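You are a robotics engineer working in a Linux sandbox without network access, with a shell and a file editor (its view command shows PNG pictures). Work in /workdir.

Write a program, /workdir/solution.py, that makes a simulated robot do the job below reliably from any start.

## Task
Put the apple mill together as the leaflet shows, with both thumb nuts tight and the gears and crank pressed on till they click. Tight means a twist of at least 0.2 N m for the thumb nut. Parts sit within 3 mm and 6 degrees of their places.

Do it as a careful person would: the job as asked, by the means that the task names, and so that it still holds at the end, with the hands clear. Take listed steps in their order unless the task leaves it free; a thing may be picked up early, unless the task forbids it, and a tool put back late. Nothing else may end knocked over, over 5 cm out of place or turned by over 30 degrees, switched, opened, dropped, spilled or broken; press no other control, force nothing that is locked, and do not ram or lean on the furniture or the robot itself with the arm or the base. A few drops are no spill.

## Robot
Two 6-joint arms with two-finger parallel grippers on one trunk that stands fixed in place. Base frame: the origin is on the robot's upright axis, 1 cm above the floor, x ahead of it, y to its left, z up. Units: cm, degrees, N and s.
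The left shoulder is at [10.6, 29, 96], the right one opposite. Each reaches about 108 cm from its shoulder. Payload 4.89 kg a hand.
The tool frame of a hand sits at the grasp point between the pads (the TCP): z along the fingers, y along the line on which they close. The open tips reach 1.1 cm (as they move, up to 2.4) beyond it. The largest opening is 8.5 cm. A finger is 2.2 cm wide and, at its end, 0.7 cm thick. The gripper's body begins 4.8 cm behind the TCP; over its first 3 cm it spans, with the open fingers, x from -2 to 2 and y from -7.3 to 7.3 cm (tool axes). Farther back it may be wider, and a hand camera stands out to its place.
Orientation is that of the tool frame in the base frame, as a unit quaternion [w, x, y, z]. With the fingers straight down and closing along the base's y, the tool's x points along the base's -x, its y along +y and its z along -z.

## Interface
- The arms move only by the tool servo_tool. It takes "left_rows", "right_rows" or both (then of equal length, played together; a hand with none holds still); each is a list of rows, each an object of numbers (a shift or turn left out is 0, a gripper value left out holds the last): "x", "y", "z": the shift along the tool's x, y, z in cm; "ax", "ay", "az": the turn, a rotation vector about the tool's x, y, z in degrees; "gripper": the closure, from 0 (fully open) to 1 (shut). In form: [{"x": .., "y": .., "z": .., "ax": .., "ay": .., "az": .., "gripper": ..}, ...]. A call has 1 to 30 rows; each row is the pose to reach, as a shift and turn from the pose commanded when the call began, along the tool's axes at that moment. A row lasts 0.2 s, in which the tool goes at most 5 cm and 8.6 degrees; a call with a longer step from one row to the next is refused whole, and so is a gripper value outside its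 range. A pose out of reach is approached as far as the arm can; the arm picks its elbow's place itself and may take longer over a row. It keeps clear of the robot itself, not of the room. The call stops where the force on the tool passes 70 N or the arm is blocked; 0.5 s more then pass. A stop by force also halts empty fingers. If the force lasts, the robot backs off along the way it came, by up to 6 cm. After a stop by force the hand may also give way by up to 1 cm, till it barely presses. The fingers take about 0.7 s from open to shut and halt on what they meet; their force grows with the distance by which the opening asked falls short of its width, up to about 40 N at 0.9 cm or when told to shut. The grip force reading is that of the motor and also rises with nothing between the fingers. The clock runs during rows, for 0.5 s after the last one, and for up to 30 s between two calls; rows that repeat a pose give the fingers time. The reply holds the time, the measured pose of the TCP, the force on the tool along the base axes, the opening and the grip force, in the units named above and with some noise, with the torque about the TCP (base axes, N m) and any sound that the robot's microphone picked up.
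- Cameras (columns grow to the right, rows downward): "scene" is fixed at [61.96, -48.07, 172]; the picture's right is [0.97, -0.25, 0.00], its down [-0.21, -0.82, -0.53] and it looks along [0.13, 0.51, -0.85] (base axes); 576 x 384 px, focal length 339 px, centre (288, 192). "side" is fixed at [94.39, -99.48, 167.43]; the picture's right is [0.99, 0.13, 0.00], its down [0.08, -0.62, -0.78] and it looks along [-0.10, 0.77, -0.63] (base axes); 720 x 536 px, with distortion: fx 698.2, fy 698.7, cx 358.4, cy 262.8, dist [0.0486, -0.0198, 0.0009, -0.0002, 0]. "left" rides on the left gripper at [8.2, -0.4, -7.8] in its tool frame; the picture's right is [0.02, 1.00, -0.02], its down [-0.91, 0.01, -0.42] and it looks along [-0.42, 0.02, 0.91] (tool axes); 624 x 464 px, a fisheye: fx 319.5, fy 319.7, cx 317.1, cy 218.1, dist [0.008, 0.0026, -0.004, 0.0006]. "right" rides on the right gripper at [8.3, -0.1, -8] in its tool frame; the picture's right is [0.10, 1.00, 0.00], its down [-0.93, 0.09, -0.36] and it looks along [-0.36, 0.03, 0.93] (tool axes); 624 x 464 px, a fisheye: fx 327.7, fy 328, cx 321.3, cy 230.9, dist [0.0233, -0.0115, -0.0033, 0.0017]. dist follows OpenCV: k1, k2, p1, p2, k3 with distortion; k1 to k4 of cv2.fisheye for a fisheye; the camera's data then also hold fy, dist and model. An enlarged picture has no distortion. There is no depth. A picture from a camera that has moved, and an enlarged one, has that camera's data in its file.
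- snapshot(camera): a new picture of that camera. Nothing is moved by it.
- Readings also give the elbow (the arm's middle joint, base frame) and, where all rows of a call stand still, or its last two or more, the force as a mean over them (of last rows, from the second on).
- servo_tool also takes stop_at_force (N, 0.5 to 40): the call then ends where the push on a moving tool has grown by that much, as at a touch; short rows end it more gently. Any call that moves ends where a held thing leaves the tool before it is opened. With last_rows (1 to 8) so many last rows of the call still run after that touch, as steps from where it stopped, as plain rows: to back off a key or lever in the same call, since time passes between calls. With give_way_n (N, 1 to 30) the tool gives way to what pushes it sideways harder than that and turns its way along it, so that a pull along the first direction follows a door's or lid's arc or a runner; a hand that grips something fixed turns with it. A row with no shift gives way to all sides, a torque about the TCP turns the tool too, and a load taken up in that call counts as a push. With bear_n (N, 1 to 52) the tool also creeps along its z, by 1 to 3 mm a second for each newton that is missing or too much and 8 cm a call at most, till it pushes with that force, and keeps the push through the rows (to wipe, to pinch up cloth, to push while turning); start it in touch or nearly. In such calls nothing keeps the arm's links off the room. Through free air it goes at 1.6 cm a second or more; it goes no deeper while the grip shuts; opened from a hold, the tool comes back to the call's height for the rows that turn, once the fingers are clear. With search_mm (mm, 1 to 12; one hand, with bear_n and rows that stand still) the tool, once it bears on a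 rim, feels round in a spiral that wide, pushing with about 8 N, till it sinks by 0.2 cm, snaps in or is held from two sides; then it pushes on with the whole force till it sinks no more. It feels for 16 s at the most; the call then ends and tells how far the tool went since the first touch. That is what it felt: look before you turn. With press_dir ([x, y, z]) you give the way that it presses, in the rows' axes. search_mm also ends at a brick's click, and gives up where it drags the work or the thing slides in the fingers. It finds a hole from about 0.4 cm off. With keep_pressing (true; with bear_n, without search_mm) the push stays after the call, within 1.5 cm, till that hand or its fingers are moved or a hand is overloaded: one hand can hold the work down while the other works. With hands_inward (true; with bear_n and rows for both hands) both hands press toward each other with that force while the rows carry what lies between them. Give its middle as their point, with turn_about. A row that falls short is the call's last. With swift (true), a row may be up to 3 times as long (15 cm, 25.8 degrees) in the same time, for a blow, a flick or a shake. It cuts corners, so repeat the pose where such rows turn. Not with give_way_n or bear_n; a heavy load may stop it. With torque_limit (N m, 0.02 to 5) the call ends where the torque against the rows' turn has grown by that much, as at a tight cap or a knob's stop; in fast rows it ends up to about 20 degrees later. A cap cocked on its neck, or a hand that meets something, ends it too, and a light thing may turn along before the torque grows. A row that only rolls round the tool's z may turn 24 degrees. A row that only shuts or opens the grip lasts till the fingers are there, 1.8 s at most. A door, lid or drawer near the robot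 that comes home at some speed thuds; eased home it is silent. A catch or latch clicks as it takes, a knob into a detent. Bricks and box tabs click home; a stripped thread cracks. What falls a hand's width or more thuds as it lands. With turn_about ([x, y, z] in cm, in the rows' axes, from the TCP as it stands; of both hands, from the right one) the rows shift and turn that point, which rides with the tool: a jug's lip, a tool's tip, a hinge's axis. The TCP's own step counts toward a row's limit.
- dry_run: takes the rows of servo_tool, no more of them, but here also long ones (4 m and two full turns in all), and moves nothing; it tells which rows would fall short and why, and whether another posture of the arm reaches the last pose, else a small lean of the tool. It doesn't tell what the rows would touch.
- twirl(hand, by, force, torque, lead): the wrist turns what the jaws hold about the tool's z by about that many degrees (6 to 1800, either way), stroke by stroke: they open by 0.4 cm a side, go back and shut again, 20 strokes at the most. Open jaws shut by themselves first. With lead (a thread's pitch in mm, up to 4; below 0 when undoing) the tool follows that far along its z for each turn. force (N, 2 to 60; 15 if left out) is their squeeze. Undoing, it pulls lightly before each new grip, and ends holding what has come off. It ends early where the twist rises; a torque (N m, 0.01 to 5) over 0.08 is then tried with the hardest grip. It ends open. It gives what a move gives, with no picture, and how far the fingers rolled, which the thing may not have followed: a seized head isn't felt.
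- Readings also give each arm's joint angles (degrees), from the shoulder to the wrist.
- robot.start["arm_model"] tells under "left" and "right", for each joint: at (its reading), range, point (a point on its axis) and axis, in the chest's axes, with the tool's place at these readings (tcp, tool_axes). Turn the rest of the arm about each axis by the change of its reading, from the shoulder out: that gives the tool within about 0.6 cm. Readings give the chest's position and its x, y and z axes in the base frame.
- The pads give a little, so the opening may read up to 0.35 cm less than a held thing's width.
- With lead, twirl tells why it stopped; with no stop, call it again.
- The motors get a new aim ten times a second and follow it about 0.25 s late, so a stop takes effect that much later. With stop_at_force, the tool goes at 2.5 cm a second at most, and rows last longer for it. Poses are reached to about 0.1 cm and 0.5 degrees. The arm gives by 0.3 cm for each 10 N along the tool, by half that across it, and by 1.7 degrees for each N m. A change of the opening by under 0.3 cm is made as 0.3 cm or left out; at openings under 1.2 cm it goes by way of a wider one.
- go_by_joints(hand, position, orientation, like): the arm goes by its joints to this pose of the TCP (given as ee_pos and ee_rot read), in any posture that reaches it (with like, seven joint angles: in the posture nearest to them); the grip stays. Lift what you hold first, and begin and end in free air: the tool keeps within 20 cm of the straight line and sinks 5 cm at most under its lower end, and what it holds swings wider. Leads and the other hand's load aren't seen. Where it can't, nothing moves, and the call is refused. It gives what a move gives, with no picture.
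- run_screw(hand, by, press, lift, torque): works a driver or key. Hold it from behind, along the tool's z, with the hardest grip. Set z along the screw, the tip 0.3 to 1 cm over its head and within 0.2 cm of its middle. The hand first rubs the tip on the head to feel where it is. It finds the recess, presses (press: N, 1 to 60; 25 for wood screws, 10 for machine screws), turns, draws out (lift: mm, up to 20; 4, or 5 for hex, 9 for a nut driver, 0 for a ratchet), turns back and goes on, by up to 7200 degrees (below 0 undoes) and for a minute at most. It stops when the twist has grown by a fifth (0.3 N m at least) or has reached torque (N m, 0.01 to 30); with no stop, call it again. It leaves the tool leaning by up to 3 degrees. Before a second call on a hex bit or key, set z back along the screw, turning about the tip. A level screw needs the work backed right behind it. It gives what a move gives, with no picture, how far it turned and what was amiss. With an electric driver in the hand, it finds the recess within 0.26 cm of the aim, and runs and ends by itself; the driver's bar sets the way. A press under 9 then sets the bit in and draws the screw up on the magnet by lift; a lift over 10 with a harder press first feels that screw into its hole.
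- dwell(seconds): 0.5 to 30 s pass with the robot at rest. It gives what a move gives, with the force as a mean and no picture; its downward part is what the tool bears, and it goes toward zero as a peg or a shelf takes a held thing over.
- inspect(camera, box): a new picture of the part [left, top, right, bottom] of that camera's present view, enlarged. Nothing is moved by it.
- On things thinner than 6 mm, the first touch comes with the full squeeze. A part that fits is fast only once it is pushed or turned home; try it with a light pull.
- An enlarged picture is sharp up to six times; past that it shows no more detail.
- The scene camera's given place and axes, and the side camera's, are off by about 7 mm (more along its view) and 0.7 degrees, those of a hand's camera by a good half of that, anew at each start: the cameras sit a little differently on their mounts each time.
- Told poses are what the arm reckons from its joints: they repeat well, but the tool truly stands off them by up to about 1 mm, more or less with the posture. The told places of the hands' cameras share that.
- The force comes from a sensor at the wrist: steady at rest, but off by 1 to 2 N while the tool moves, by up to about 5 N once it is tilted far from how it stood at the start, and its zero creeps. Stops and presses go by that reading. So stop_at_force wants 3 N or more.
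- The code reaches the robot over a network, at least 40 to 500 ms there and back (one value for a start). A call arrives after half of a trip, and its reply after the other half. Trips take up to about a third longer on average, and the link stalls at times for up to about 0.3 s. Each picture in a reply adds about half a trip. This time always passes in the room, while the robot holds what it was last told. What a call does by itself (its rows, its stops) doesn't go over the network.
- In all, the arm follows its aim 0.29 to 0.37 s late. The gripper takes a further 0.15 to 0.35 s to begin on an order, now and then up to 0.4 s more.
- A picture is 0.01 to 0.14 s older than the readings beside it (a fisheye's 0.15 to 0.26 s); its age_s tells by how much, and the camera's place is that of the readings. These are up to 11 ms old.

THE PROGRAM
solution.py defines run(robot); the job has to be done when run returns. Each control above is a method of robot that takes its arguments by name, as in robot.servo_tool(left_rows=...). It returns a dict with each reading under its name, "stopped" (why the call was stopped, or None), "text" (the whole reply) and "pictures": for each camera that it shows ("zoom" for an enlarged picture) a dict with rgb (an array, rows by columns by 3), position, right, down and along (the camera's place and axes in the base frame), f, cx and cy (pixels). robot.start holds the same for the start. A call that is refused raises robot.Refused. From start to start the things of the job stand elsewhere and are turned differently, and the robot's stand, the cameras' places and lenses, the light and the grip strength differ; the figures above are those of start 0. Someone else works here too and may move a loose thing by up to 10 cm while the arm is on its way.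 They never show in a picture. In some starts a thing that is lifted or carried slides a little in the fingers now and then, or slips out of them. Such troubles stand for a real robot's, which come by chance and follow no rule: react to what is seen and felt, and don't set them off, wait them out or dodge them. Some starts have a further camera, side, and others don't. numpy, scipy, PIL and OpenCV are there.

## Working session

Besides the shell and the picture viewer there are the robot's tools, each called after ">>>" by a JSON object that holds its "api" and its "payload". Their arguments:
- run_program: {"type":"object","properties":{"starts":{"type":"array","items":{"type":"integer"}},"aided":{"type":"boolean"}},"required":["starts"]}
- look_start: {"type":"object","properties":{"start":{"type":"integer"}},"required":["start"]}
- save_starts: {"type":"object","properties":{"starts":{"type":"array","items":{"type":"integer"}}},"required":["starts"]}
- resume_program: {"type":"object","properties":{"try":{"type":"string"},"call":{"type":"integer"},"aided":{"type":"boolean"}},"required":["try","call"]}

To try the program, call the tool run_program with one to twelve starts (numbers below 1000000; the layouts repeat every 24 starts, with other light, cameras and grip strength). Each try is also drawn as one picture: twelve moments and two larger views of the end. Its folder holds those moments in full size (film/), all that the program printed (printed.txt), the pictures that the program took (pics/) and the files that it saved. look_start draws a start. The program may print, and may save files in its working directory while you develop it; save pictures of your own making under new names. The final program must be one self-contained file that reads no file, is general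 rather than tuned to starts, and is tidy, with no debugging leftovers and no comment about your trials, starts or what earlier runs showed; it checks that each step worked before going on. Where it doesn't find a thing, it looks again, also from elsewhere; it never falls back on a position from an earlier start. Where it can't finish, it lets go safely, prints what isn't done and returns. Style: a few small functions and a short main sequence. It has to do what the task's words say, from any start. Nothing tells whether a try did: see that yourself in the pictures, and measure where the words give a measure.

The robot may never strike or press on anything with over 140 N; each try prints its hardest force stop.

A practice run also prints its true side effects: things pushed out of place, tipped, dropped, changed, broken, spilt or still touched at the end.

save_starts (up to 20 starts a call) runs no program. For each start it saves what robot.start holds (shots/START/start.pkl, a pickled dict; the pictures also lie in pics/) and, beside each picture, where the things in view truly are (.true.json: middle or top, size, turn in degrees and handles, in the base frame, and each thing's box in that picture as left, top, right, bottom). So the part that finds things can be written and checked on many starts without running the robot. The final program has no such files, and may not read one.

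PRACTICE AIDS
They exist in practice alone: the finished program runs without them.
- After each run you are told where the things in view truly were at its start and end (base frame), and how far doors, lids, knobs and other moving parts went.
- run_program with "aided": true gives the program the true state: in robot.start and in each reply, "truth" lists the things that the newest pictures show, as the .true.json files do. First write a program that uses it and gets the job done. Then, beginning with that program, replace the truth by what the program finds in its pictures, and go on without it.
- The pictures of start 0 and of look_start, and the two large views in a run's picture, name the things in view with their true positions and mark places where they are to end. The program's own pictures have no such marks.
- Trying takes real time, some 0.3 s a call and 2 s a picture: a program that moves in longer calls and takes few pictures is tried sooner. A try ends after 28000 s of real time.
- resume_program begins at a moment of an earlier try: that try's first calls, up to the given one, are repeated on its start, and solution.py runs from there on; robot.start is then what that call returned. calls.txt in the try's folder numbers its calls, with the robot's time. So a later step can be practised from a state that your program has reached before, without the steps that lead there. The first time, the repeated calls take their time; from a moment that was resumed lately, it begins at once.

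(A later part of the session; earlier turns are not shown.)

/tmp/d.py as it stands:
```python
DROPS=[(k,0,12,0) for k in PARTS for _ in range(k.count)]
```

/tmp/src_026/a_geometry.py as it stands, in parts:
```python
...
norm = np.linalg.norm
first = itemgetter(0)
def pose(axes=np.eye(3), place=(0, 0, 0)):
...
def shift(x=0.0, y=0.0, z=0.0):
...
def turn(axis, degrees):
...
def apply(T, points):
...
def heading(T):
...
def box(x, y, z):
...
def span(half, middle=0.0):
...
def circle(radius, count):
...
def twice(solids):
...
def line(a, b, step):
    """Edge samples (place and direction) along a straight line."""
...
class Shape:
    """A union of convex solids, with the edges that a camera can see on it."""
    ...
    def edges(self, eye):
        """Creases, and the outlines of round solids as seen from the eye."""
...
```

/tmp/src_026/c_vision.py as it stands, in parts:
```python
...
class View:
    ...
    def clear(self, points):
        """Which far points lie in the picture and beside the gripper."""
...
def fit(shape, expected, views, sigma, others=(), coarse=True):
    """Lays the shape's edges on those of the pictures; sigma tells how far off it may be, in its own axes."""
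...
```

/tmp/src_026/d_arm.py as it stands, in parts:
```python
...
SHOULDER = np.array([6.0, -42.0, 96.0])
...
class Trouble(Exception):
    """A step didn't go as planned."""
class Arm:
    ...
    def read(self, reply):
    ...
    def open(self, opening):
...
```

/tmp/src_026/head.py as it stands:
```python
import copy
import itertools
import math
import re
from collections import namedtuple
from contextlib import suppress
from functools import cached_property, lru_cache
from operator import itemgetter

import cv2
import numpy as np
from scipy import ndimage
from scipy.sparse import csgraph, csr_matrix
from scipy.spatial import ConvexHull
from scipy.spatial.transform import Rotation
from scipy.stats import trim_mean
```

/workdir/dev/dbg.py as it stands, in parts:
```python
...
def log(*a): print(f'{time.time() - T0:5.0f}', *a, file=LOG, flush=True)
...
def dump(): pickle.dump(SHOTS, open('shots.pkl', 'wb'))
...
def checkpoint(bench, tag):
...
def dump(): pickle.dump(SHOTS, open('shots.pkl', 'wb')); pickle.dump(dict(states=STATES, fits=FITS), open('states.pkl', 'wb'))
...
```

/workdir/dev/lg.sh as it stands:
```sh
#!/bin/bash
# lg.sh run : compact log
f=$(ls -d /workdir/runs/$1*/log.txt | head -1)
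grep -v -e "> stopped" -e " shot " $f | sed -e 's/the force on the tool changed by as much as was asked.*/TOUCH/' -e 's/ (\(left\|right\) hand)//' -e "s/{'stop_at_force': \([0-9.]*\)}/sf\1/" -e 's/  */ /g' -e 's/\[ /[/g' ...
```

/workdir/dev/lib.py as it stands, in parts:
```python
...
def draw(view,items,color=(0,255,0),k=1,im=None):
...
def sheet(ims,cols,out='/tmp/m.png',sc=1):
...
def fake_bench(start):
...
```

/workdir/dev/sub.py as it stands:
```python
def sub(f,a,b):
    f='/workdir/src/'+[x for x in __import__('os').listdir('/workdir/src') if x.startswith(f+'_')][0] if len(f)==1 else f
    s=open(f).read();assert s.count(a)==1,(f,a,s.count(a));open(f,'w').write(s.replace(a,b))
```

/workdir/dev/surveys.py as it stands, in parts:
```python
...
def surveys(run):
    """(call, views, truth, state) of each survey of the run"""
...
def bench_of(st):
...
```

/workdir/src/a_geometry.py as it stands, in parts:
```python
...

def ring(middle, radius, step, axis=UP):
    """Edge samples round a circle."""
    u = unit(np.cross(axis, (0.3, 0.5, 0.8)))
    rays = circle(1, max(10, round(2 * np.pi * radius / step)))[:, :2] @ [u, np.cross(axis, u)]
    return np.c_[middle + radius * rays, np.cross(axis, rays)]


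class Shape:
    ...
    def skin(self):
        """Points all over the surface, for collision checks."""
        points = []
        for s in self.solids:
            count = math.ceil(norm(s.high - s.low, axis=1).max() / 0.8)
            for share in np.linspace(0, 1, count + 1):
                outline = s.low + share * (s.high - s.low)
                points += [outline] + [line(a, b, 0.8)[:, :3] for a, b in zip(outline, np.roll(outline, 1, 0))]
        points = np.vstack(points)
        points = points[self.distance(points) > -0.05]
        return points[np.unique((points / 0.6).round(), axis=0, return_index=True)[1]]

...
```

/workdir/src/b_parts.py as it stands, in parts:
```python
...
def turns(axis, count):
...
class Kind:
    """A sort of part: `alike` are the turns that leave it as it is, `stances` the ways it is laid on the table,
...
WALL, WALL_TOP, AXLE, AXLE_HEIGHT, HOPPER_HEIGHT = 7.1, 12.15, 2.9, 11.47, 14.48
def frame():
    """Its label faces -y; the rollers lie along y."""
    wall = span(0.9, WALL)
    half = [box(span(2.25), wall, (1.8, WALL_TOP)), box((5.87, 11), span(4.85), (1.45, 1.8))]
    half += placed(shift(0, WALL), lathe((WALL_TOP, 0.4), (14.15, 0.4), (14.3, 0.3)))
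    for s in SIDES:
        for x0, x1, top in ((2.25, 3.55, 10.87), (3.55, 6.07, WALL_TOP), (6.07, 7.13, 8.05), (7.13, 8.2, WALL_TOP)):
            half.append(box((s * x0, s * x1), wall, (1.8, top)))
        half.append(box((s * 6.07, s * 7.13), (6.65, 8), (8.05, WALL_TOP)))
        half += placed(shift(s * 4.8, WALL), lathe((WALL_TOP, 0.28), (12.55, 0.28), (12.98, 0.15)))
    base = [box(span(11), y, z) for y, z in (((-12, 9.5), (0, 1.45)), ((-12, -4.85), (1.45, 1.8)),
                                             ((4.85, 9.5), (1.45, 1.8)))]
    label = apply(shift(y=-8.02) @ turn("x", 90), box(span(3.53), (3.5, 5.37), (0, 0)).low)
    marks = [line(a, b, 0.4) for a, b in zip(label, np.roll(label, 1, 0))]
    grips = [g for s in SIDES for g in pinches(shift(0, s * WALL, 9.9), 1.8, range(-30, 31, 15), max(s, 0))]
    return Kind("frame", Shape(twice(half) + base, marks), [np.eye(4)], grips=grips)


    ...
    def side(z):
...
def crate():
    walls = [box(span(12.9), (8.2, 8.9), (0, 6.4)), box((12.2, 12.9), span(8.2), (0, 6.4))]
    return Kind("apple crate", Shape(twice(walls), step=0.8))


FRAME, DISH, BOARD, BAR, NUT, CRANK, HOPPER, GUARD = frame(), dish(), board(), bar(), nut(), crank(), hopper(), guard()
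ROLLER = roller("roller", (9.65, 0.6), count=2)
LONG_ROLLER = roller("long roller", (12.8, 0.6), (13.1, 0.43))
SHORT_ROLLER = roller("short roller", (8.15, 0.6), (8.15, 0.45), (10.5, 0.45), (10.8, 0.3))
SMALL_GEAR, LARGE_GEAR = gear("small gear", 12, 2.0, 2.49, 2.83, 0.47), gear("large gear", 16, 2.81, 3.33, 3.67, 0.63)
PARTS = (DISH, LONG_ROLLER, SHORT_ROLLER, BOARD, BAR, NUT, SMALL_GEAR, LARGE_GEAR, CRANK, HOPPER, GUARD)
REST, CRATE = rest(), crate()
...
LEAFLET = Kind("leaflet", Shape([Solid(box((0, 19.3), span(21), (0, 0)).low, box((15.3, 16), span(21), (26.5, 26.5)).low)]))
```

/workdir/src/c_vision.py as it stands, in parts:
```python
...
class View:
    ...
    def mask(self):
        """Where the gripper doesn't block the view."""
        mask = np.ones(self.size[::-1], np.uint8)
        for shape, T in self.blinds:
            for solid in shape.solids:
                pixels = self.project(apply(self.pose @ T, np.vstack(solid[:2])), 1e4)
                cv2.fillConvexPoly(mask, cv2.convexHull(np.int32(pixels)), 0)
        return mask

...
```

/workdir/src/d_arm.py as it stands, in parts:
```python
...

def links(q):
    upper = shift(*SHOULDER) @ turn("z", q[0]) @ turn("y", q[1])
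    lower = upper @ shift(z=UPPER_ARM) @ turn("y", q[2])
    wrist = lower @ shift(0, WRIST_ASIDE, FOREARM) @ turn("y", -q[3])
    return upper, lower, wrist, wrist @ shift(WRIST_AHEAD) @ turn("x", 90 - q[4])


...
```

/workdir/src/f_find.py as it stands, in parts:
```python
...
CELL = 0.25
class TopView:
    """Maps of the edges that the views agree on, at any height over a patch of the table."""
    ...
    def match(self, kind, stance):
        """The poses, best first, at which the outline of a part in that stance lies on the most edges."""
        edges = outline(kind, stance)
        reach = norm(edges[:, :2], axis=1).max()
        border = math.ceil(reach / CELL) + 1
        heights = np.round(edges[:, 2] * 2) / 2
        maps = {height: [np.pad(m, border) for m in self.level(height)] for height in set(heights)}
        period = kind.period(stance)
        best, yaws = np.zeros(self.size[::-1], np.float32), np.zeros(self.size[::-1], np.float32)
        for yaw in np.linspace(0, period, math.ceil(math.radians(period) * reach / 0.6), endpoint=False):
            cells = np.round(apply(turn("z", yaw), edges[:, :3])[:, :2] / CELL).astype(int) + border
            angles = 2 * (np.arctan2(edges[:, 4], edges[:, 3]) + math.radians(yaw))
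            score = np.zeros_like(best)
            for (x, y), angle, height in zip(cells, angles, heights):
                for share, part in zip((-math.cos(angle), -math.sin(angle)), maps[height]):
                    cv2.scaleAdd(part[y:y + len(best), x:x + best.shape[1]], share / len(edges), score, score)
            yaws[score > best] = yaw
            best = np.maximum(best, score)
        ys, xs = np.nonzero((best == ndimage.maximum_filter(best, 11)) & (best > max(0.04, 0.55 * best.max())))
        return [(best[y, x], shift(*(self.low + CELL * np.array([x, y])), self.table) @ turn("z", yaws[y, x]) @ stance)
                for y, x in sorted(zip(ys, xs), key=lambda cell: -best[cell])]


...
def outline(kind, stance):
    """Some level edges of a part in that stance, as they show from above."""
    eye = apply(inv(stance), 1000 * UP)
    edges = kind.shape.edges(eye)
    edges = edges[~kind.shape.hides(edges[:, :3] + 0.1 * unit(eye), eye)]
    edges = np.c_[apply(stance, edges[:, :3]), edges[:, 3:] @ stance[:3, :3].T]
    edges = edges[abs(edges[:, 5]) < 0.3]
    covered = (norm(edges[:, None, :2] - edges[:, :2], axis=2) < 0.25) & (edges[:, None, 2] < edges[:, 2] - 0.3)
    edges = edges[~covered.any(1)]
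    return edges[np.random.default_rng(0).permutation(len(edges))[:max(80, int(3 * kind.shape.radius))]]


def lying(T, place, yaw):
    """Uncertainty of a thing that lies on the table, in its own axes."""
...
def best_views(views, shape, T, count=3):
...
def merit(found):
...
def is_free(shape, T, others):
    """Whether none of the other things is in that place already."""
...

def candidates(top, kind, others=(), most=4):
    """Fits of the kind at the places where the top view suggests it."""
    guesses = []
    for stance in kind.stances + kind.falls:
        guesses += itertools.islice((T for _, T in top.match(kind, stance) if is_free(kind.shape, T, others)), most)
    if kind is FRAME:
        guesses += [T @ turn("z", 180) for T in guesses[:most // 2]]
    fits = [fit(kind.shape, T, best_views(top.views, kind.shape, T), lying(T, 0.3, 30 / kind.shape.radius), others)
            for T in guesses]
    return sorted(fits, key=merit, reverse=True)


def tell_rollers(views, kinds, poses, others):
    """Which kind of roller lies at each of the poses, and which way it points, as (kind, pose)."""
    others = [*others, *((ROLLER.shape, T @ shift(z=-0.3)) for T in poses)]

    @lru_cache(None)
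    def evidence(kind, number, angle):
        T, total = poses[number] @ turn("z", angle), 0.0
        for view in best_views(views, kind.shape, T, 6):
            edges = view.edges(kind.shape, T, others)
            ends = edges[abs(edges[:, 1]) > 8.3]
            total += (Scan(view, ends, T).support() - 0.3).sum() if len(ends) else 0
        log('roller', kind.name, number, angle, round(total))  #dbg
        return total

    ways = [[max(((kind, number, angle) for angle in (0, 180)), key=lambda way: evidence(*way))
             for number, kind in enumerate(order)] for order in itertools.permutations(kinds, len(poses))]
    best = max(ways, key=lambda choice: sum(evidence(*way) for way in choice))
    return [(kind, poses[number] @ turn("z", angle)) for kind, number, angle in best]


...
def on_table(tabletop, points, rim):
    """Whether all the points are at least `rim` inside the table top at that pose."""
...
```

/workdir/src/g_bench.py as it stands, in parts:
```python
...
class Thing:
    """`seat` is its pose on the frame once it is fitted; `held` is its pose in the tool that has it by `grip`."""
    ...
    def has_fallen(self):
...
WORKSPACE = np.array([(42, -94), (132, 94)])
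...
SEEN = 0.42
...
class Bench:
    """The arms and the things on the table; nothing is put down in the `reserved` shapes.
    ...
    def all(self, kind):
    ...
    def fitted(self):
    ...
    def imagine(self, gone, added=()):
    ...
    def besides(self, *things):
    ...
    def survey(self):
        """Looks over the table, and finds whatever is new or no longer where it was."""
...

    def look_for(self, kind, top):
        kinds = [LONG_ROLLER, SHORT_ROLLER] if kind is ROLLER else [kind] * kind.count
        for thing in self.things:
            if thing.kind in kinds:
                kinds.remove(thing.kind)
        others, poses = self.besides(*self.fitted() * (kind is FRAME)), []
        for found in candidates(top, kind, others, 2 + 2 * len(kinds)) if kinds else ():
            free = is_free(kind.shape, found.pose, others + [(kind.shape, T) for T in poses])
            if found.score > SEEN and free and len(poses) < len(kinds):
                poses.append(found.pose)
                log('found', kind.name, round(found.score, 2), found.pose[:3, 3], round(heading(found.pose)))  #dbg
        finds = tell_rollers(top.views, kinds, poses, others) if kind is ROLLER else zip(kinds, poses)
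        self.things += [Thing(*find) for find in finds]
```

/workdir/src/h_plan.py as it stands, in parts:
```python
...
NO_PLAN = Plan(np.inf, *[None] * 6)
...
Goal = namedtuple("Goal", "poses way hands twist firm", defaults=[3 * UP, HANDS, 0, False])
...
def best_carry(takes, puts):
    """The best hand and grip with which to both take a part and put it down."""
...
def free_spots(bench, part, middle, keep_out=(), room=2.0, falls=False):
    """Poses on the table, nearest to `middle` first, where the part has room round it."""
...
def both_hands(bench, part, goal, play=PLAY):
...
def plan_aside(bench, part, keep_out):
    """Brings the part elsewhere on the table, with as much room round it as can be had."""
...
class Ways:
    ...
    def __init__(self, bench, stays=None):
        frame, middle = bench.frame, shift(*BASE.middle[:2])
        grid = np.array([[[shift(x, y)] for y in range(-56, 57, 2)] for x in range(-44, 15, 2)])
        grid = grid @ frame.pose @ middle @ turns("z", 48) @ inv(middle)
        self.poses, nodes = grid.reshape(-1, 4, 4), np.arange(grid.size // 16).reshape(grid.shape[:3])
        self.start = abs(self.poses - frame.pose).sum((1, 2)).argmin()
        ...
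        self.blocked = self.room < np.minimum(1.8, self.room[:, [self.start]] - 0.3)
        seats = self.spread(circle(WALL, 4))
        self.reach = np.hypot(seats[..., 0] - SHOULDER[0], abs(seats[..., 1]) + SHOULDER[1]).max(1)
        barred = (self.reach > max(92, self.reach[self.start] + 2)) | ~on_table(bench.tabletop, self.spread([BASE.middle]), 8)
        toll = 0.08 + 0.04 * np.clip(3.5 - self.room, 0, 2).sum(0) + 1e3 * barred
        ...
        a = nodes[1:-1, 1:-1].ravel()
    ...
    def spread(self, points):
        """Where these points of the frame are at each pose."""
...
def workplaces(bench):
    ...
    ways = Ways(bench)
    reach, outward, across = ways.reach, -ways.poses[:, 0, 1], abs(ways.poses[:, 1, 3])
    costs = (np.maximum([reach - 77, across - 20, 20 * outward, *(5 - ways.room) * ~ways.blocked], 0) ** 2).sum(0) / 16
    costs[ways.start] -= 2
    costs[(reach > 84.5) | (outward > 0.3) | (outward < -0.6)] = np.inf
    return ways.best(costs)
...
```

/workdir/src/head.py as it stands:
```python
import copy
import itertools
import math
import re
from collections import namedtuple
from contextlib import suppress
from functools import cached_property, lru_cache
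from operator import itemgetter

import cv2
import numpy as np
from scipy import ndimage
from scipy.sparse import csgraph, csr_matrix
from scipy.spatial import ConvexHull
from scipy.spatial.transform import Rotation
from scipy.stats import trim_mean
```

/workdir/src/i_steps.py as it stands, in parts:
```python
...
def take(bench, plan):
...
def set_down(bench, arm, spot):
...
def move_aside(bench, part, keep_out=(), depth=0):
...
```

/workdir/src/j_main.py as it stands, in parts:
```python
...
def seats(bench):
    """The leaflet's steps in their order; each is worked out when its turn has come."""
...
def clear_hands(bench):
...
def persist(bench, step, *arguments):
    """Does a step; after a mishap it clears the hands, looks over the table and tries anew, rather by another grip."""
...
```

View /tmp/m.png

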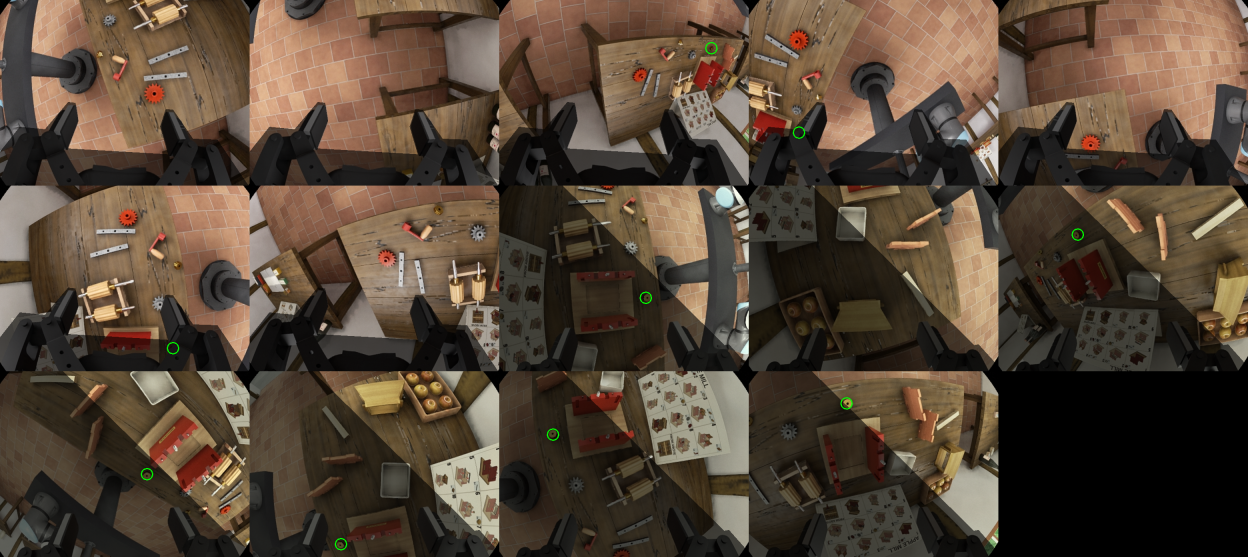

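```bash
cd /workdir && cat > /tmp/e.py <<'EOF'
exec(open('dev/sub.py').read())
sub('c','np.vstack(solid[:2])), 1e4)','np.vstack(solid[:2])), np.inf)')
sub('a','''def ring(middle''','''def loop(corners, step):
    return [line(a, b, step) for a, b in zip(corners, np.roll(corners, 1, 0))]


def ring(middle''')
sub('a','''[line(a, b, 0.8)[:, :3] for a, b in zip(outline, np.roll(outline, 1, 0))]''','''[side[:, :3] for side in loop(outline, 0.8)]''')
sub('b','''    marks = [line(a, b, 0.4) for a, b in zip(label, np.roll(label, 1, 0))]
''','')
sub('b','Shape(twice(half) + base, marks)','Shape(twice(half) + base, loop(label, 0.4))')
sub('b','''    walls = [box(span(12.9), (8.2, 8.9), (0, 6.4)), box((12.2, 12.9), span(8.2), (0, 6.4))]
    return Kind("apple crate", Shape(twice(walls), step=0.8))
''','''    mouth = box(span(12.2), span(8.2), (6.4, 6.4)).low
    return Kind("apple crate", Shape([box(span(12.9), span(8.9), (0, 6.4))], loop(mouth, 0.8), 0.8))
''')
EOF
python3 /tmp/e.py; cat > dev/find_test.py <<'EOF'
# find_test.py runs...: find everything anew in each recorded survey, and compare with the truth
exec(open('/workdir/dev/surveys.py').read())
FOUND=[];log=lambda *a:FOUND.append(a) if a[0]=='found' else 0
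for run in [a for a in sys.argv[1:] if a[0]!='-']:
    for call,views,tr,st in surveys(run):
        b=bench_of(st);b.things=[t for t in b.things if t.kind is LEAFLET or t.seat is not None];b.tour=lambda:views;t0=time.time();FOUND.clear();b.survey();msg=[]
        left=[t for t in tr if t['name']!='roller rest'];sc={tuple(f[3]):f[2] for f in FOUND}
        for t in b.things:
            if not t.kind.grips: continue
            m=apply(t.pose,t.shape.middle);c=[u for u in left if t.kind.name in u['name'] and norm(m-u['centre'])<(2 if t.kind in(FRAME,CRANK,HOPPER) else 1)]
            if c: left.remove(c[0])
            if t.seat is None and (t.has_fallen() or tr and not c): msg.append(f"{'FALSE ' if tr and not c else ''}{t.kind.name} {m.round(1)} up {t.pose[2,:3].round(1)} {sc.get(tuple(t.pose[:3,3]))} tilt {c and c[0].get('tilt')}")
        msg+=[f"MISSED {u['name']} {u['centre']} {u.get('tilt')}" for u in left]+[f'no {k.name}' for k in PARTS+(REST,CRATE) if len(b.all(k))<k.count and not(tr and k in PARTS)]
        print(run,call,round(time.time()-t0),'s',min((f[2],f[1]) for f in FOUND),msg,flush=True)
EOF
export OMP_NUM_THREADS=1 OPENBLAS_NUM_THREADS=1; (timeout 570 python3 dev/find_test.py 027_start3 027_start9 026_start5 025_start1 > /tmp/a.txt 2>&1 & timeout 570 python3 dev/find_test.py 026_start6 026_start7 024_start0 > /tmp/b.txt 2>&1; wait); cat /tmp/a.txt /tmp/b.txt
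```

```text
027_start3 34 30 s (0.54, 'large gear') ['MISSED leaflet [103.5, 32.3, 86.4] 0', 'MISSED windfall apple [95.4, 75.2, 76.5] 0']
027_start3 182 31 s (0.53, 'large gear') ['thumb nut [59.6 -9.7 74.4] up [-0.8  0.   0.6] 0.62 tilt []', 'no hopper']
027_start3 212 30 s (0.53, 'apple crate') ['thumb nut [59.6 -9.7 74.4] up [-0.8  0.1  0.6] 0.64 tilt []', 'no hopper']
027_start9 34 29 s (0.51, 'apple crate') []
027_start9 181 27 s (0.43, 'crank') ['FALSE crank [65.8  7.2 77.5] up [ 0. -0.  1.] 0.43 tilt []', 'FALSE bearing bar [ 97.4 -21.   75.3] up [ 0. -0.  1.] 0.45 tilt []', 'thumb nut [ 76.  -17.8  76. ] up [-0.8  0.1  0.6] 0.7 tilt 48', 'MISSED bearing bar [108.1, -21.1, 76.3] 86', 'MISSED crank [46.7, -108.9, 1.9] 90', 'MISSED thumb nut [65.1, 10.1, 75.7] 0']
027_start9 211 27 s (0.47, 'bearing bar') ['FALSE bearing bar [ 97.5 -21.   75.3] up [-0. -0.  1.] 0.47 tilt []', 'thumb nut [ 76.  -17.9  76. ] up [-0.8 -0.1  0.6] 0.67 tilt 48', 'MISSED bearing bar [108.1, -21.1, 76.3] 86', 'MISSED crank [46.7, -108.9, 1.9] 90']
026_start5 34 25 s (0.44, 'pulp dish') ['MISSED leaflet [108.8, -17.1, 86.7] 0', 'MISSED windfall apple [105.4, 46.1, 76.8] 0']
Traceback (most recent call last):
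  File "/workdir/dev/find_test.py", line 6, in <module>
    b=bench_of(st);b.things=[t for t in b.things if t.kind is LEAFLET or t.seat is not None];b.tour=lambda:views;t0=time.time();FOUND.clear();b.survey();msg=[]
                                                                                                                                              ~~~~~~~~^^
  File "/workdir/src/g_bench.py", line 158, in survey
    raise Trouble("the frame is not to be seen")
Trouble: the frame is not to be seen
026_start6 34 32 s (0.51, 'pulp dish') []
026_start6 226 27 s (0.45, 'frame') []
Traceback (most recent call last):
  File "/workdir/dev/find_test.py", line 6, in <module>
    b=bench_of(st);b.things=[t for t in b.things if t.kind is LEAFLET or t.seat is not None];b.tour=lambda:views;t0=time.time();FOUND.clear();b.survey();msg=[]
                                                                                                                                              ~~~~~~~~^^
  File "/workdir/src/g_bench.py", line 158, in survey
    raise Trouble("the frame is not to be seen")
Trouble: the frame is not to be seen
```

```bash
cd /workdir && cat > /tmp/e.py <<'EOF'
exec(open('dev/sub.py').read())
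sub('f','''def candidates(top, kind, others=(), most=4):
    """Fits of the kind at the places where the top view suggests it."""
''','''def candidates(top, kind, others, most, riders=()):
    """Fits of the kind at the places where the top view suggests it; the riders are the parts fitted to it."""
''')
sub('f','''    fits = [fit(kind.shape, T, best_views(top.views, kind.shape, T), lying(T, 0.3, 30 / kind.shape.radius), others)
            for T in guesses]''','''    fits = [fit(kind.shape, T, best_views(top.views, kind.shape, T), lying(T, 0.3, 30 / kind.shape.radius),
                others + [(part.shape, T @ part.seat) for part in riders]) for T in guesses]''')
sub('f','abs(edges[:, 5]) < 0.3','abs(edges[:, 5]) < 0.65')
sub('f','Some level edges','Some fairly level edges')
sub('g','''        others, poses = self.besides(*self.fitted() * (kind is FRAME)), []
        for found in candidates(top, kind, others, 2 + 2 * len(kinds)) if kinds else ():
            free = is_free(kind.shape, found.pose, others + [(kind.shape, T) for T in poses])
            if found.score > SEEN and free and len(poses) < len(kinds):
''','''        riders = self.fitted() if kind is FRAME else []
        others, poses = self.besides(*riders), []
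        for found in candidates(top, kind, others, 4 + 2 * len(kinds), riders) if kinds else ():
            free = is_free(kind.shape, found.pose, others + [(kind.shape, T) for T in poses])
            if found.score > SEEN and found.count > 100 and free and len(poses) < len(kinds):
''')
sub('dev/find_test.py',"t['name']!='roller rest'","t['name'] not in('roller rest','leaflet','windfall apple')")
EOF
python3 /tmp/e.py; export OMP_NUM_THREADS=1 OPENBLAS_NUM_THREADS=1; (timeout 570 python3 dev/find_test.py 027_start3 027_start9 026_start5 025_start1 > /tmp/a.txt 2>&1 & timeout 570 python3 dev/find_test.py 026_start6 026_start7 024_start0 > /tmp/b.txt 2>&1; wait); cat /tmp/a.txt /tmp/b.txt
```

```text
027_start3 34 33 s (0.54, 'large gear') []
027_start3 182 31 s (0.53, 'large gear') ['hopper [76.9 78.1 79. ] up [-0.   1.   0.2] 0.71 tilt []', 'thumb nut [59.6 -9.7 74.4] up [-0.8  0.   0.6] 0.62 tilt []']
027_start3 212 33 s (0.54, 'large gear') ['hopper [76.9 78.1 79. ] up [-0.   1.   0.2] 0.67 tilt []', 'thumb nut [59.6 -9.7 74.4] up [-0.8  0.   0.6] 0.62 tilt []']
027_start9 34 32 s (0.51, 'apple crate') []
027_start9 181 31 s (0.43, 'crank') ['FALSE crank [65.8  7.2 77.5] up [ 0. -0.  1.] 0.43 tilt []', 'FALSE bearing bar [ 97.4 -21.   75.3] up [ 0. -0.  1.] 0.45 tilt []', 'thumb nut [ 76.  -17.8  76. ] up [-0.8 -0.   0.6] 0.72 tilt 48', 'MISSED bearing bar [108.1, -21.1, 76.3] 86', 'MISSED crank [46.7, -108.9, 1.9] 90', 'MISSED thumb nut [65.1, 10.1, 75.7] 0']
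027_start9 211 31 s (0.47, 'bearing bar') ['FALSE bearing bar [ 97.5 -21.   75.3] up [-0. -0.  1.] 0.47 tilt []', 'thumb nut [ 76.  -17.8  76. ] up [-0.8  0.1  0.6] 0.67 tilt 48', 'MISSED bearing bar [108.1, -21.1, 76.3] 86', 'MISSED crank [46.7, -108.9, 1.9] 90']
026_start5 34 34 s (0.44, 'pulp dish') []
026_start5 244 26 s (0.52, 'small gear') []
026_start5 369 23 s (0.57, 'large gear') []
025_start1 34 35 s (0.49, 'pulp dish') []
025_start1 79 32 s (0.49, 'pulp dish') ['FALSE small gear [113.7 -83.5  75.7] up [-0.7  0.2 -0.7] 0.64 tilt []', 'MISSED small gear [104.4, -3.5, 75.3] 0', 'no apple crate']
026_start6 34 35 s (0.51, 'pulp dish') []
026_start6 226 27 s (0.5, 'small gear') []
026_start6 302 26 s (0.51, 'large gear') []
026_start6 343 26 s (0.53, 'large gear') ['thumb nut [ 63.4 -56.1  74.7] up [-1.  0. -0.] 0.59 tilt 90']
026_start6 476 24 s (0.51, 'small gear') ['thumb nut [78.  12.2 74.7] up [-1.  0. -0.] 0.56 tilt 90']
026_start7 34 31 s (0.51, 'large gear') ['no apple crate']
026_start7 166 27 s (0.55, 'large gear') ['no apple crate']
026_start7 238 28 s (0.53, 'large gear') ['no apple crate']
026_start7 349 24 s (0.54, 'small gear') ['no apple crate']
024_start0 34 35 s (0.49, 'pulp dish') []
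024_start0 86 34 s (0.5, 'pulp dish') []
024_start0 400 21 s (0.48, 'large gear') []
```

```bash
cd /workdir && cat > /tmp/t.py <<'EOF'
exec(open('/workdir/dev/surveys.py').read())
ims=[]
for run,k,kinds_ in (('025_start1',1,(SMALL_GEAR,CRATE)),('026_start7',0,(CRATE,))):
    call,views,tr,st=surveys(run)[k]
    b=bench_of(st);top=TopView(views,*WORKSPACE,b.table);print(b.tabletop[:3,3],heading(b.tabletop),[(t.kind.name,t.pose[:2,3].round(1)) for t in b.things if t.kind in(SMALL_GEAR,CRATE,LEAFLET)],[t['centre'] for t in tr if 'apple' in t['name']])
    for kind in kinds_:
        others=b.besides(*b.all(kind));t=time.time();C=candidates(top,kind,others,6);print(kind.name,round(time.time()-t,1))
        for f in C[:5]: print('  ',round(merit(f),2),round(f.score,2),f.count,apply(f.pose,kind.shape.middle).round(1),f.pose[2,:3].round(1))
        ims+=[draw(v,[(kind.shape,C[0].pose)]+others) for v in best_views(views,kind.shape,C[0].pose,2)]
sheet(ims,2,sc=.9)
EOF
python3 /tmp/t.py
```

```text
[ 96.   -20.75  73.88] 166.42335510253906 [('leaflet', array([107.7, -35.3])), ('small gear', array([104.3,  -3.6]))] []
small gear 3.4
   1.47 0.63 232 [113.7 -83.5  75.7] [-0.7  0.2 -0.7]
   1.45 0.51 935 [104.3  -3.6  75.3] [0. 0. 1.]
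   1.23 0.5 572 [115.7 -86.2  75.8] [-0.7  0.1 -0.7]
   1.13 0.47 700 [116.8 -82.2  75.6] [-0.6  0.2 -0.7]
   0.66 0.39 496 [117.1 -74.8  75.8] [-0.7  0.2 -0.7]
apple crate 1.0
   0.06 0.26 801 [89.1 79.7 77.1] [0. 0. 1.]
   -0.06 0.24 817 [95.  78.3 77.1] [-0.  0.  1.]
   -0.09 0.23 792 [92.3 78.9 77.1] [0. 0. 1.]
   -0.18 0.22 715 [98.8 77.1 77.1] [-0.  0.  1.]
   -0.26 0.2 725 [101.3  76.5  77.1] [-0.  0.  1.]
[100.75 -27.5   74.88] 167.7372283935547 [('leaflet', array([112.6, -34.2])), ('small gear', array([ 68.8, -39. ]))] []
apple crate 0.9
   -0.11 0.23 713 [95.  57.2 78.1] [ 0. -0.  1.]
   -0.18 0.21 711 [91.1 58.  78.1] [-0. -0.  1.]
   -0.29 0.19 685 [88.1 58.6 78.1] [ 0. -0.  1.]
   -0.3 0.19 701 [92.8 64.6 78.1] [0. 0. 1.]
   -0.31 0.19 673 [112.7  28.5  78.1] [ 0. -0.  1.]
```

View /tmp/m.png

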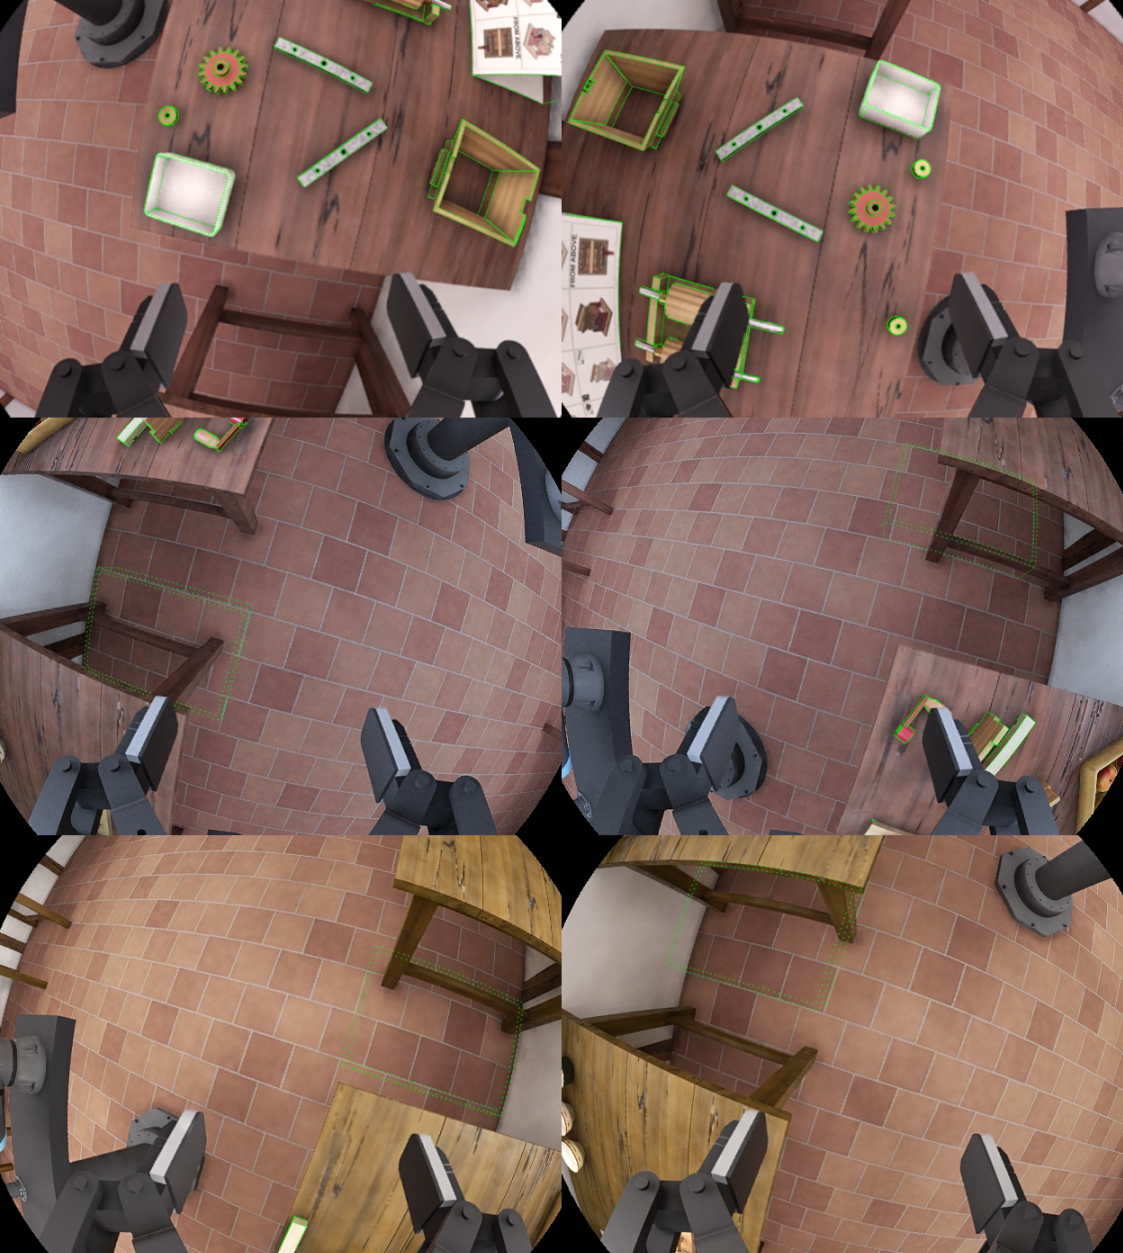

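```bash
cd /workdir && cat > /tmp/e.py <<'EOF'
exec(open('dev/sub.py').read())
s=open('src/f_find.py').read()
a=s.index('def candidates(');b=s.index('def tell_rollers')
open('src/f_find.py','w').write(s[:a]+s[b:])
s=open('src/g_bench.py').read()
a=s.index('    def look_for(')
open('src/g_bench.py','w').write(s[:a]+'''    def candidates(self, kind, top, others):
        """Fits of the kind at the places where the top view suggests it, the likeliest first."""
        shape, fits = kind.shape, []

        def may_be(T):
            middle = apply(T, [shape.middle])
            return on_table(self.tabletop, middle, 0) and reach(middle) < 110 + shape.radius and is_free(shape, T, others)

        for number, stance in enumerate(kind.stances + kind.falls):
            for T in itertools.islice(filter(may_be, (T for _, T in top.match(kind, stance))), 4 + 2 * kind.count):
                for P in T @ turns("z", 2 if kind is FRAME else 1):
                    riders = [(part.shape, P @ part.seat) for part in self.fitted() if kind is FRAME]
                    found = fit(shape, P, best_views(top.views, shape, P), lying(P, 0.3, 30 / shape.radius), others + riders)
                    fits.append((merit(found) * (1 if number < len(kind.stances) else 0.87), found))
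        return [found for _, found in sorted(fits, key=first, reverse=True) if found.count > 100]

    def look_for(self, kind, top):
        kinds = [LONG_ROLLER, SHORT_ROLLER] if kind is ROLLER else [kind] * kind.count
        for thing in self.things:
            if thing.kind in kinds:
                kinds.remove(thing.kind)
        others, poses = self.besides(*self.fitted() * (kind is FRAME)), []
        for found in self.candidates(kind, top, others) if kinds else ():
            free = is_free(kind.shape, found.pose, others + [(kind.shape, T) for T in poses])
            if found.score > SEEN and free and len(poses) < len(kinds):
                poses.append(found.pose)
                log('found', kind.name, round(found.score, 2), found.pose[:3, 3], round(heading(found.pose)), found.pose[2, :3])  #dbg
        finds = tell_rollers(top.views, kinds, poses, others) if kind is ROLLER else zip(kinds, poses)
        self.things += [Thing(*find) for find in finds]
''')
sub('d','''def links(q):''','''def reach(points):
    """How far the points are from the nearer shoulder, seen from above."""
    return np.hypot(points[..., 0] - SHOULDER[0], abs(points[..., 1]) + SHOULDER[1])


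def links(q):''')
sub('h','''        seats = self.spread(circle(WALL, 4))
        self.reach = np.hypot(seats[..., 0] - SHOULDER[0], abs(seats[..., 1]) + SHOULDER[1]).max(1)
''','''        self.reach = reach(self.spread(circle(WALL, 4))).max(1)
''')
sub('h','''    reach, outward, across = ways.reach, -ways.poses[:, 0, 1], abs(ways.poses[:, 1, 3])
    costs = (np.maximum([reach - 77,''','''    outward, across = -ways.poses[:, 0, 1], abs(ways.poses[:, 1, 3])
    costs = (np.maximum([ways.reach - 77,''')
sub('h','costs[(reach > 84.5)','costs[(ways.reach > 84.5)')
sub('f','''        reach = norm(edges[:, :2], axis=1).max()
        border = math.ceil(reach / CELL) + 1''','''        radius = norm(edges[:, :2], axis=1).max()
        border = math.ceil(radius / CELL) + 1''')
sub('f','* reach / 0.6','* radius / 0.6')
EOF
python3 /tmp/e.py; cat > /tmp/t.py <<'EOF'
exec(open('/workdir/dev/surveys.py').read())
for call,views,tr,st in surveys('027_start9')[1:]:
    b=bench_of(st);top=TopView(views,*WORKSPACE,b.table);kind=BAR
    others=b.besides(*[t for t in b.all(BAR) if t.pose[1,3]>0]);C=b.candidates(kind,top,others)
    for f in C[:8]:
        t=time.time();g=f
        for _ in range(2): g=fit(kind.shape,g.pose,best_views(views,kind.shape,g.pose,4),[.6]*3+[6]*3,others)
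        print('  ',round(f.score,2),f.count,apply(f.pose,kind.shape.middle).round(1),f.pose[2,:3].round(1),'->',round(g.score,2),g.count,apply(g.pose,kind.shape.middle).round(1),g.pose[2,:3].round(2),is_free(kind.shape,g.pose,others),round(time.time()-t,2))
    print()
EOF
python3 /tmp/t.py
```

```text
   0.56 401 [78.8 27.  75.5] [ 0.  1. -0.] -> 0.49 538 [78.7 27.1 75.8] [ 0.01  1.   -0.06] True 0.13
   0.41 454 [105.2 -17.3  75.3] [ 0. -0.  1.] -> 0.41 361 [104.8 -17.6  75.3] [ 0.01 -0.04  1.  ] True 0.09
   0.43 207 [79.9 68.4 75.5] [-0.  1.  0.] -> 0.44 220 [80.1 68.3 74.9] [ 0.  1. -0.] True 0.08
   0.4 335 [80.9  3.7 75.5] [-0.  1. -0.] -> 0.3 314 [81.1  4.  75. ] [ 0.06  0.99 -0.16] True 0.11
   0.38 410 [71.1 11.9 75.5] [ 0.  1. -0.] -> 0.84 279 [72.4 12.  75.6] [0.   1.   0.07] True 0.11
   0.4 204 [81.7 65.8 75.5] [-0.  1.  0.] -> 0.66 151 [80.7 65.  75.8] [0.03 1.   0.05] False 0.08
   0.36 342 [83.2 27.6 75.6] [-0.  1.  0.] -> 0.54 447 [83.2 26.5 75.7] [-0.    1.    0.07] True 0.12
   0.35 299 [ 97.5 -21.   75.3] [0. 0. 1.] -> 0.38 414 [ 97.4 -21.1  75.2] [ 0.03 -0.03  1.  ] True 0.11

   0.48 391 [79.2 27.1 75.6] [ 0.  1. -0.] -> 0.51 507 [79.2 27.1 75.7] [ 0.    1.   -0.08] True 0.13
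   0.46 382 [83.9 27.9 75.6] [-0.  1. -0.] -> 0.45 474 [84.2 28.  75.7] [ 0.    1.   -0.08] True 0.13
   0.38 516 [112.5 -23.2  75.3] [-0. -0.  1.] -> 0.45 647 [112.1 -23.1  75.7] [ 0.1  -0.09  0.99] True 0.12
   0.38 327 [83.6  4.1 75.5] [-0.  1.  0.] -> 0.45 565 [84.   4.1 75.6] [-0.01  1.    0.1 ] True 0.13
   0.37 175 [104.9 -17.5  75.3] [ 0. -0.  1.] -> 0.42 364 [104.7 -17.6  75.2] [-0.02  0.07  1.  ] True 0.1
   0.34 407 [70.4 16.4 75.5] [ 0.  1. -0.] -> 0.58 231 [71.5 17.2 75.6] [-0.    1.    0.03] True 0.1
   0.34 291 [80.9  3.8 75.5] [-0.  1.  0.] -> 0.9 152 [81.   5.  74.9] [-0.08  0.98 -0.17] False 0.1
   0.34 188 [79.9 68.5 75.5] [-0.  1.  0.] -> 0.98 208 [78.8 68.2 75.9] [0.   0.98 0.18] True 0.08
```

```bash
cd /workdir && cat > dev/topple.py <<'EOF'
import traceback
def right_up(b, kind):
    if len(b.all(kind)) < kind.count: raise Trouble('not seen')
    for part in b.all(kind):
        if part.has_fallen(): move_aside(b, part)
def run(robot):
    try:
        b = Bench(robot); clear_hands(b); b.survey(); checkpoint(b, 'survey')
        for kind, steps in FALLS:
            try:
                part = next(t for t in b.all(kind) if not t.has_fallen())
                for j in steps:
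                    spots = list(itertools.islice((T for T in free_spots(b, part, (70, part.pose[1, 3]), (), 5, True) if T[2, :3] @ kind.falls[j][2, :3] > .999), 40))
                    plan = best_carry(both_hands(b, part, Goal([part.pose])), both_hands(b, part, Goal(spots)))
                    if plan is NO_PLAN: raise Trouble('no plan')
                    take(b, plan); set_down(b, plan.arm, plan.end)
            except Trouble as t:
                log('TROUBLE', t); clear_hands(b); b.survey(); checkpoint(b, 'survey')
        clear_hands(b)
        b.things = [t for t in b.things if not t.has_fallen()]
        b.survey(); checkpoint(b, 'survey')
        for kind in dict(FALLS): persist(b, right_up, kind)
        clear_hands(b)
    except Exception: log(traceback.format_exc()); print(traceback.format_exc()[-600:])
    dump()
EOF
echo "FALLS=[(NUT,[1,0]),(NUT,[2]),(BOARD,[0]),(BAR,[1,0]),(SMALL_GEAR,[1,2]),(LARGE_GEAR,[1,0]),(GUARD,[1,2]),(HOPPER,[0]),(DISH,[0])]" > /tmp/d.py; python3 build.py dev/topple.py /tmp/d.py
cat > /tmp/t.py <<'EOF'
exec(open('/workdir/dev/lib.py').read())
b=fake_bench(4)
for kind in (HOPPER,DISH):
  for j,S in enumerate(kind.falls):
    r=[]
    for yaw in range(0,360,45):
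        p=Thing(kind,shift(85,30,b.table)@turn('z',yaw)@S);e=b.imagine([t for t in b.things],[p]);pl=plan_aside(e,p,[]);r.append((round(float(pl.cost)) if pl.cost<99 else None,pl.direct))
    print(kind.name,j,r)
EOF
timeout 500 python3 /tmp/t.py
```

```text
1963 lines
hopper 0 [(5, True), (None, None), (None, None), (10, True), (6, True), (5, True), (5, True), (5, True)]
hopper 1 [(None, None), (5, True), (3, True), (3, True), (3, True), (3, True), (3, True), (None, None)]
pulp dish 0 [(5, True), (None, None), (None, None), (None, None), (5, True), (5, True), (5, True), (5, True)]
pulp dish 1 [(None, None), (None, None), (5, True), (5, True), (5, True), (5, True), (5, True), (None, None)]
```

>>> {"api": "run_program", "payload": {"starts": [4], "aided": true}}

```text
start 4: the program ran to its end; ended at 1143 s after 418 calls; force stops 0; side effects: none; picture: runs/028_start4/film.png
truly, at the start (base frame, cm): mill frame middle [83.2, 18.6, 80.6], turned -75.0 degrees; pulp dish middle [62.3, 34.6, 75.7], turned 9.0 degrees; long roller middle [97.3, 41.3, 77.4], turned -76.0 degrees; short roller middle [96.2, 50.3, 77.4], turned -76.0 degrees; scraper board middle [60.6, 44.7, 77.8], turned -70.0 degrees; bearing bar middle [102.2, -10.0, 74.0], turned 2.0 degrees; scraper board middle [70.7, 54.5, 77.8], turned -77.0 degrees; bearing bar middle [93.3, -22.6, 74.0], turned 153.0 degrees; hopper middle [90.6, -0.4, 77.7], turned 14.0 degrees; finger guard middle [87.3, 60.2, 74.5], turned 6.0 degrees; large gear middle [78.5, -30.8, 74.8], turned -159.0 degrees; small gear middle [73.4, -4.7, 74.8], turned 139.0 degrees; crank middle [75.5, -14.4, 74.6], turned -28.0 degrees; thumb nut middle [77.3, 39.0, 74.4], turned 156.0 degrees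; thumb nut middle [68.3, 20.4, 74.4], turned -102.0 degrees
truly, at the end (base frame, cm):
```

```bash
cd /workdir && dev/lg.sh 028_start4 200 | grep -e " plan " -e found -e TROUBLE -e checkpoint -e "left the" -e Error -e heard -e SLID | sed -n '/checkpoint/,$p' | cut -c1-130
```

```text
 99 checkpoint 34 survey
 103 plan thumb nut left 10.5 direct [54. 66. 74.88] tool z [.71 0 -.71] [-.61 -.35 -.71]
 153 plan thumb nut left 11.7 direct [63. 66. 75.46] tool z [.49 .3 -.82] [.14 -.81 -.57]
 182 plan thumb nut left 1.5 direct [54. 69. 74.04] tool z [.25 .43 -.87] [.05 .35 -.94]
 218 plan scraper board left 10.8 direct [81. 75. 74.38] tool z [.17 -.75 -.64] [.67 -.1 -.73]
 246 plan bearing bar right 4.6 direct [71.36 -22.99 81.26] tool z [.58 -.29 -.77] [-.41 .65 -.64]
 281 plan bearing bar right 10.6 direct [96. -30. 74.31] tool z [.54 .34 -.77] [.5 -.58 -.64]
 317 plan small gear left 4.7 direct [69. 6. 76.21] tool z [.2 -.61 -.77] [.77 .15 -.62]
 356 TROUBLE no plan
 420 found small gear .52 [69.1 5.96 76.26] -67 [-.97 .26 0]
 420 checkpoint 161 survey
 420 plan large gear right 4.7 direct [90. -42. 77.07] tool z [.47 .44 -.77] [.7 -.34 -.63]
 456 TROUBLE no plan
 520 checkpoint 205 survey
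 520 plan finger guard left 4.6 direct [57. 57. 83.66] tool z [.64 .06 -.77] [-.67 -.37 -.64]
 552 plan finger guard left 11.8 direct [75. 45. 75.66] tool z [.56 .31 -.77] [.15 -.75 -.64]
 588 plan hopper right 5.6 direct [84. -30. 78.35] tool z [.48 -.23 -.85] [.86 .03 -.51]
 626 plan pulp dish right 4.6 direct [63. 30. 78.21] tool z [-.1 .63 -.77] [.76 .12 -.64]
 721 found hopper .68 [84. -30.04 78.44] -59 [.01 .98 .21]
 724 found finger guard .78 [75.05 44.97 73.45] 102 [0 0 1.]
 726 found pulp dish .68 [63.12 29.94 78.25] -81 [. 1. 0]
 728 found scraper board .73 [81.04 74.95 74.4] -7 [-1. 0 -.05]
 732 found large gear .46 [89.97 -42.1 77.09] -118 [-.98 .19 -.03]
 734 found small gear .52 [69.11 6.01 76.22] -63 [-.97 .26 -.02]
 736 found bearing bar .77 [96.09 -30.07 74.31] 131 [0 1. .]
 737 found thumb nut .71 [62.92 66.09 73.44] -3 [. . 1.]
 737 found thumb nut .6 [53.85 69.04 74.05] -96 [-.77 .03 .64]
 737 checkpoint 290 survey
 737 plan thumb nut left 1.5 direct [54. 75. 73.46] tool z [.07 .34 -.94] [-.27 -.42 -.87]
 785 plan scraper board left 10.8 direct [72. 75. 73.46] tool z [.67 -.1 -.73] [.74 .21 -.64]
 856 plan bearing bar right 25.1 stopover [69. -9. 81.26] tool z [.37 -.43 -.82] [.81 .12 -.57]
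 913 plan bearing bar left 4.6 direct [60. 57. 73.46] tool z [.09 -.64 -.77] [-.71 -.28 -.64]
 953 plan small gear right 6.6 direct [96. -24. 73.46] tool z [.65 .46 -.61] [.42 -.49 -.77]
 977 SLID
 997 plan large gear right 20.5 stopover [69. -6. 77.07] tool z [-.13 .52 -.85] [-.41 .12 -.91]
 1032 plan large gear right 4.6 direct [102. -39. 73.46] tool z [.77 -.08 -.64] [.35 .54 -.77]
 1062 plan hopper right 4.7 direct [84. -30. 73.46] tool z [.76 .45 -.47] [.25 .12 -.96]
 1095 plan pulp dish right 4.6 direct [93. . 73.46] tool z [.76 .12 -.64] [-.11 .63 -.77]
```

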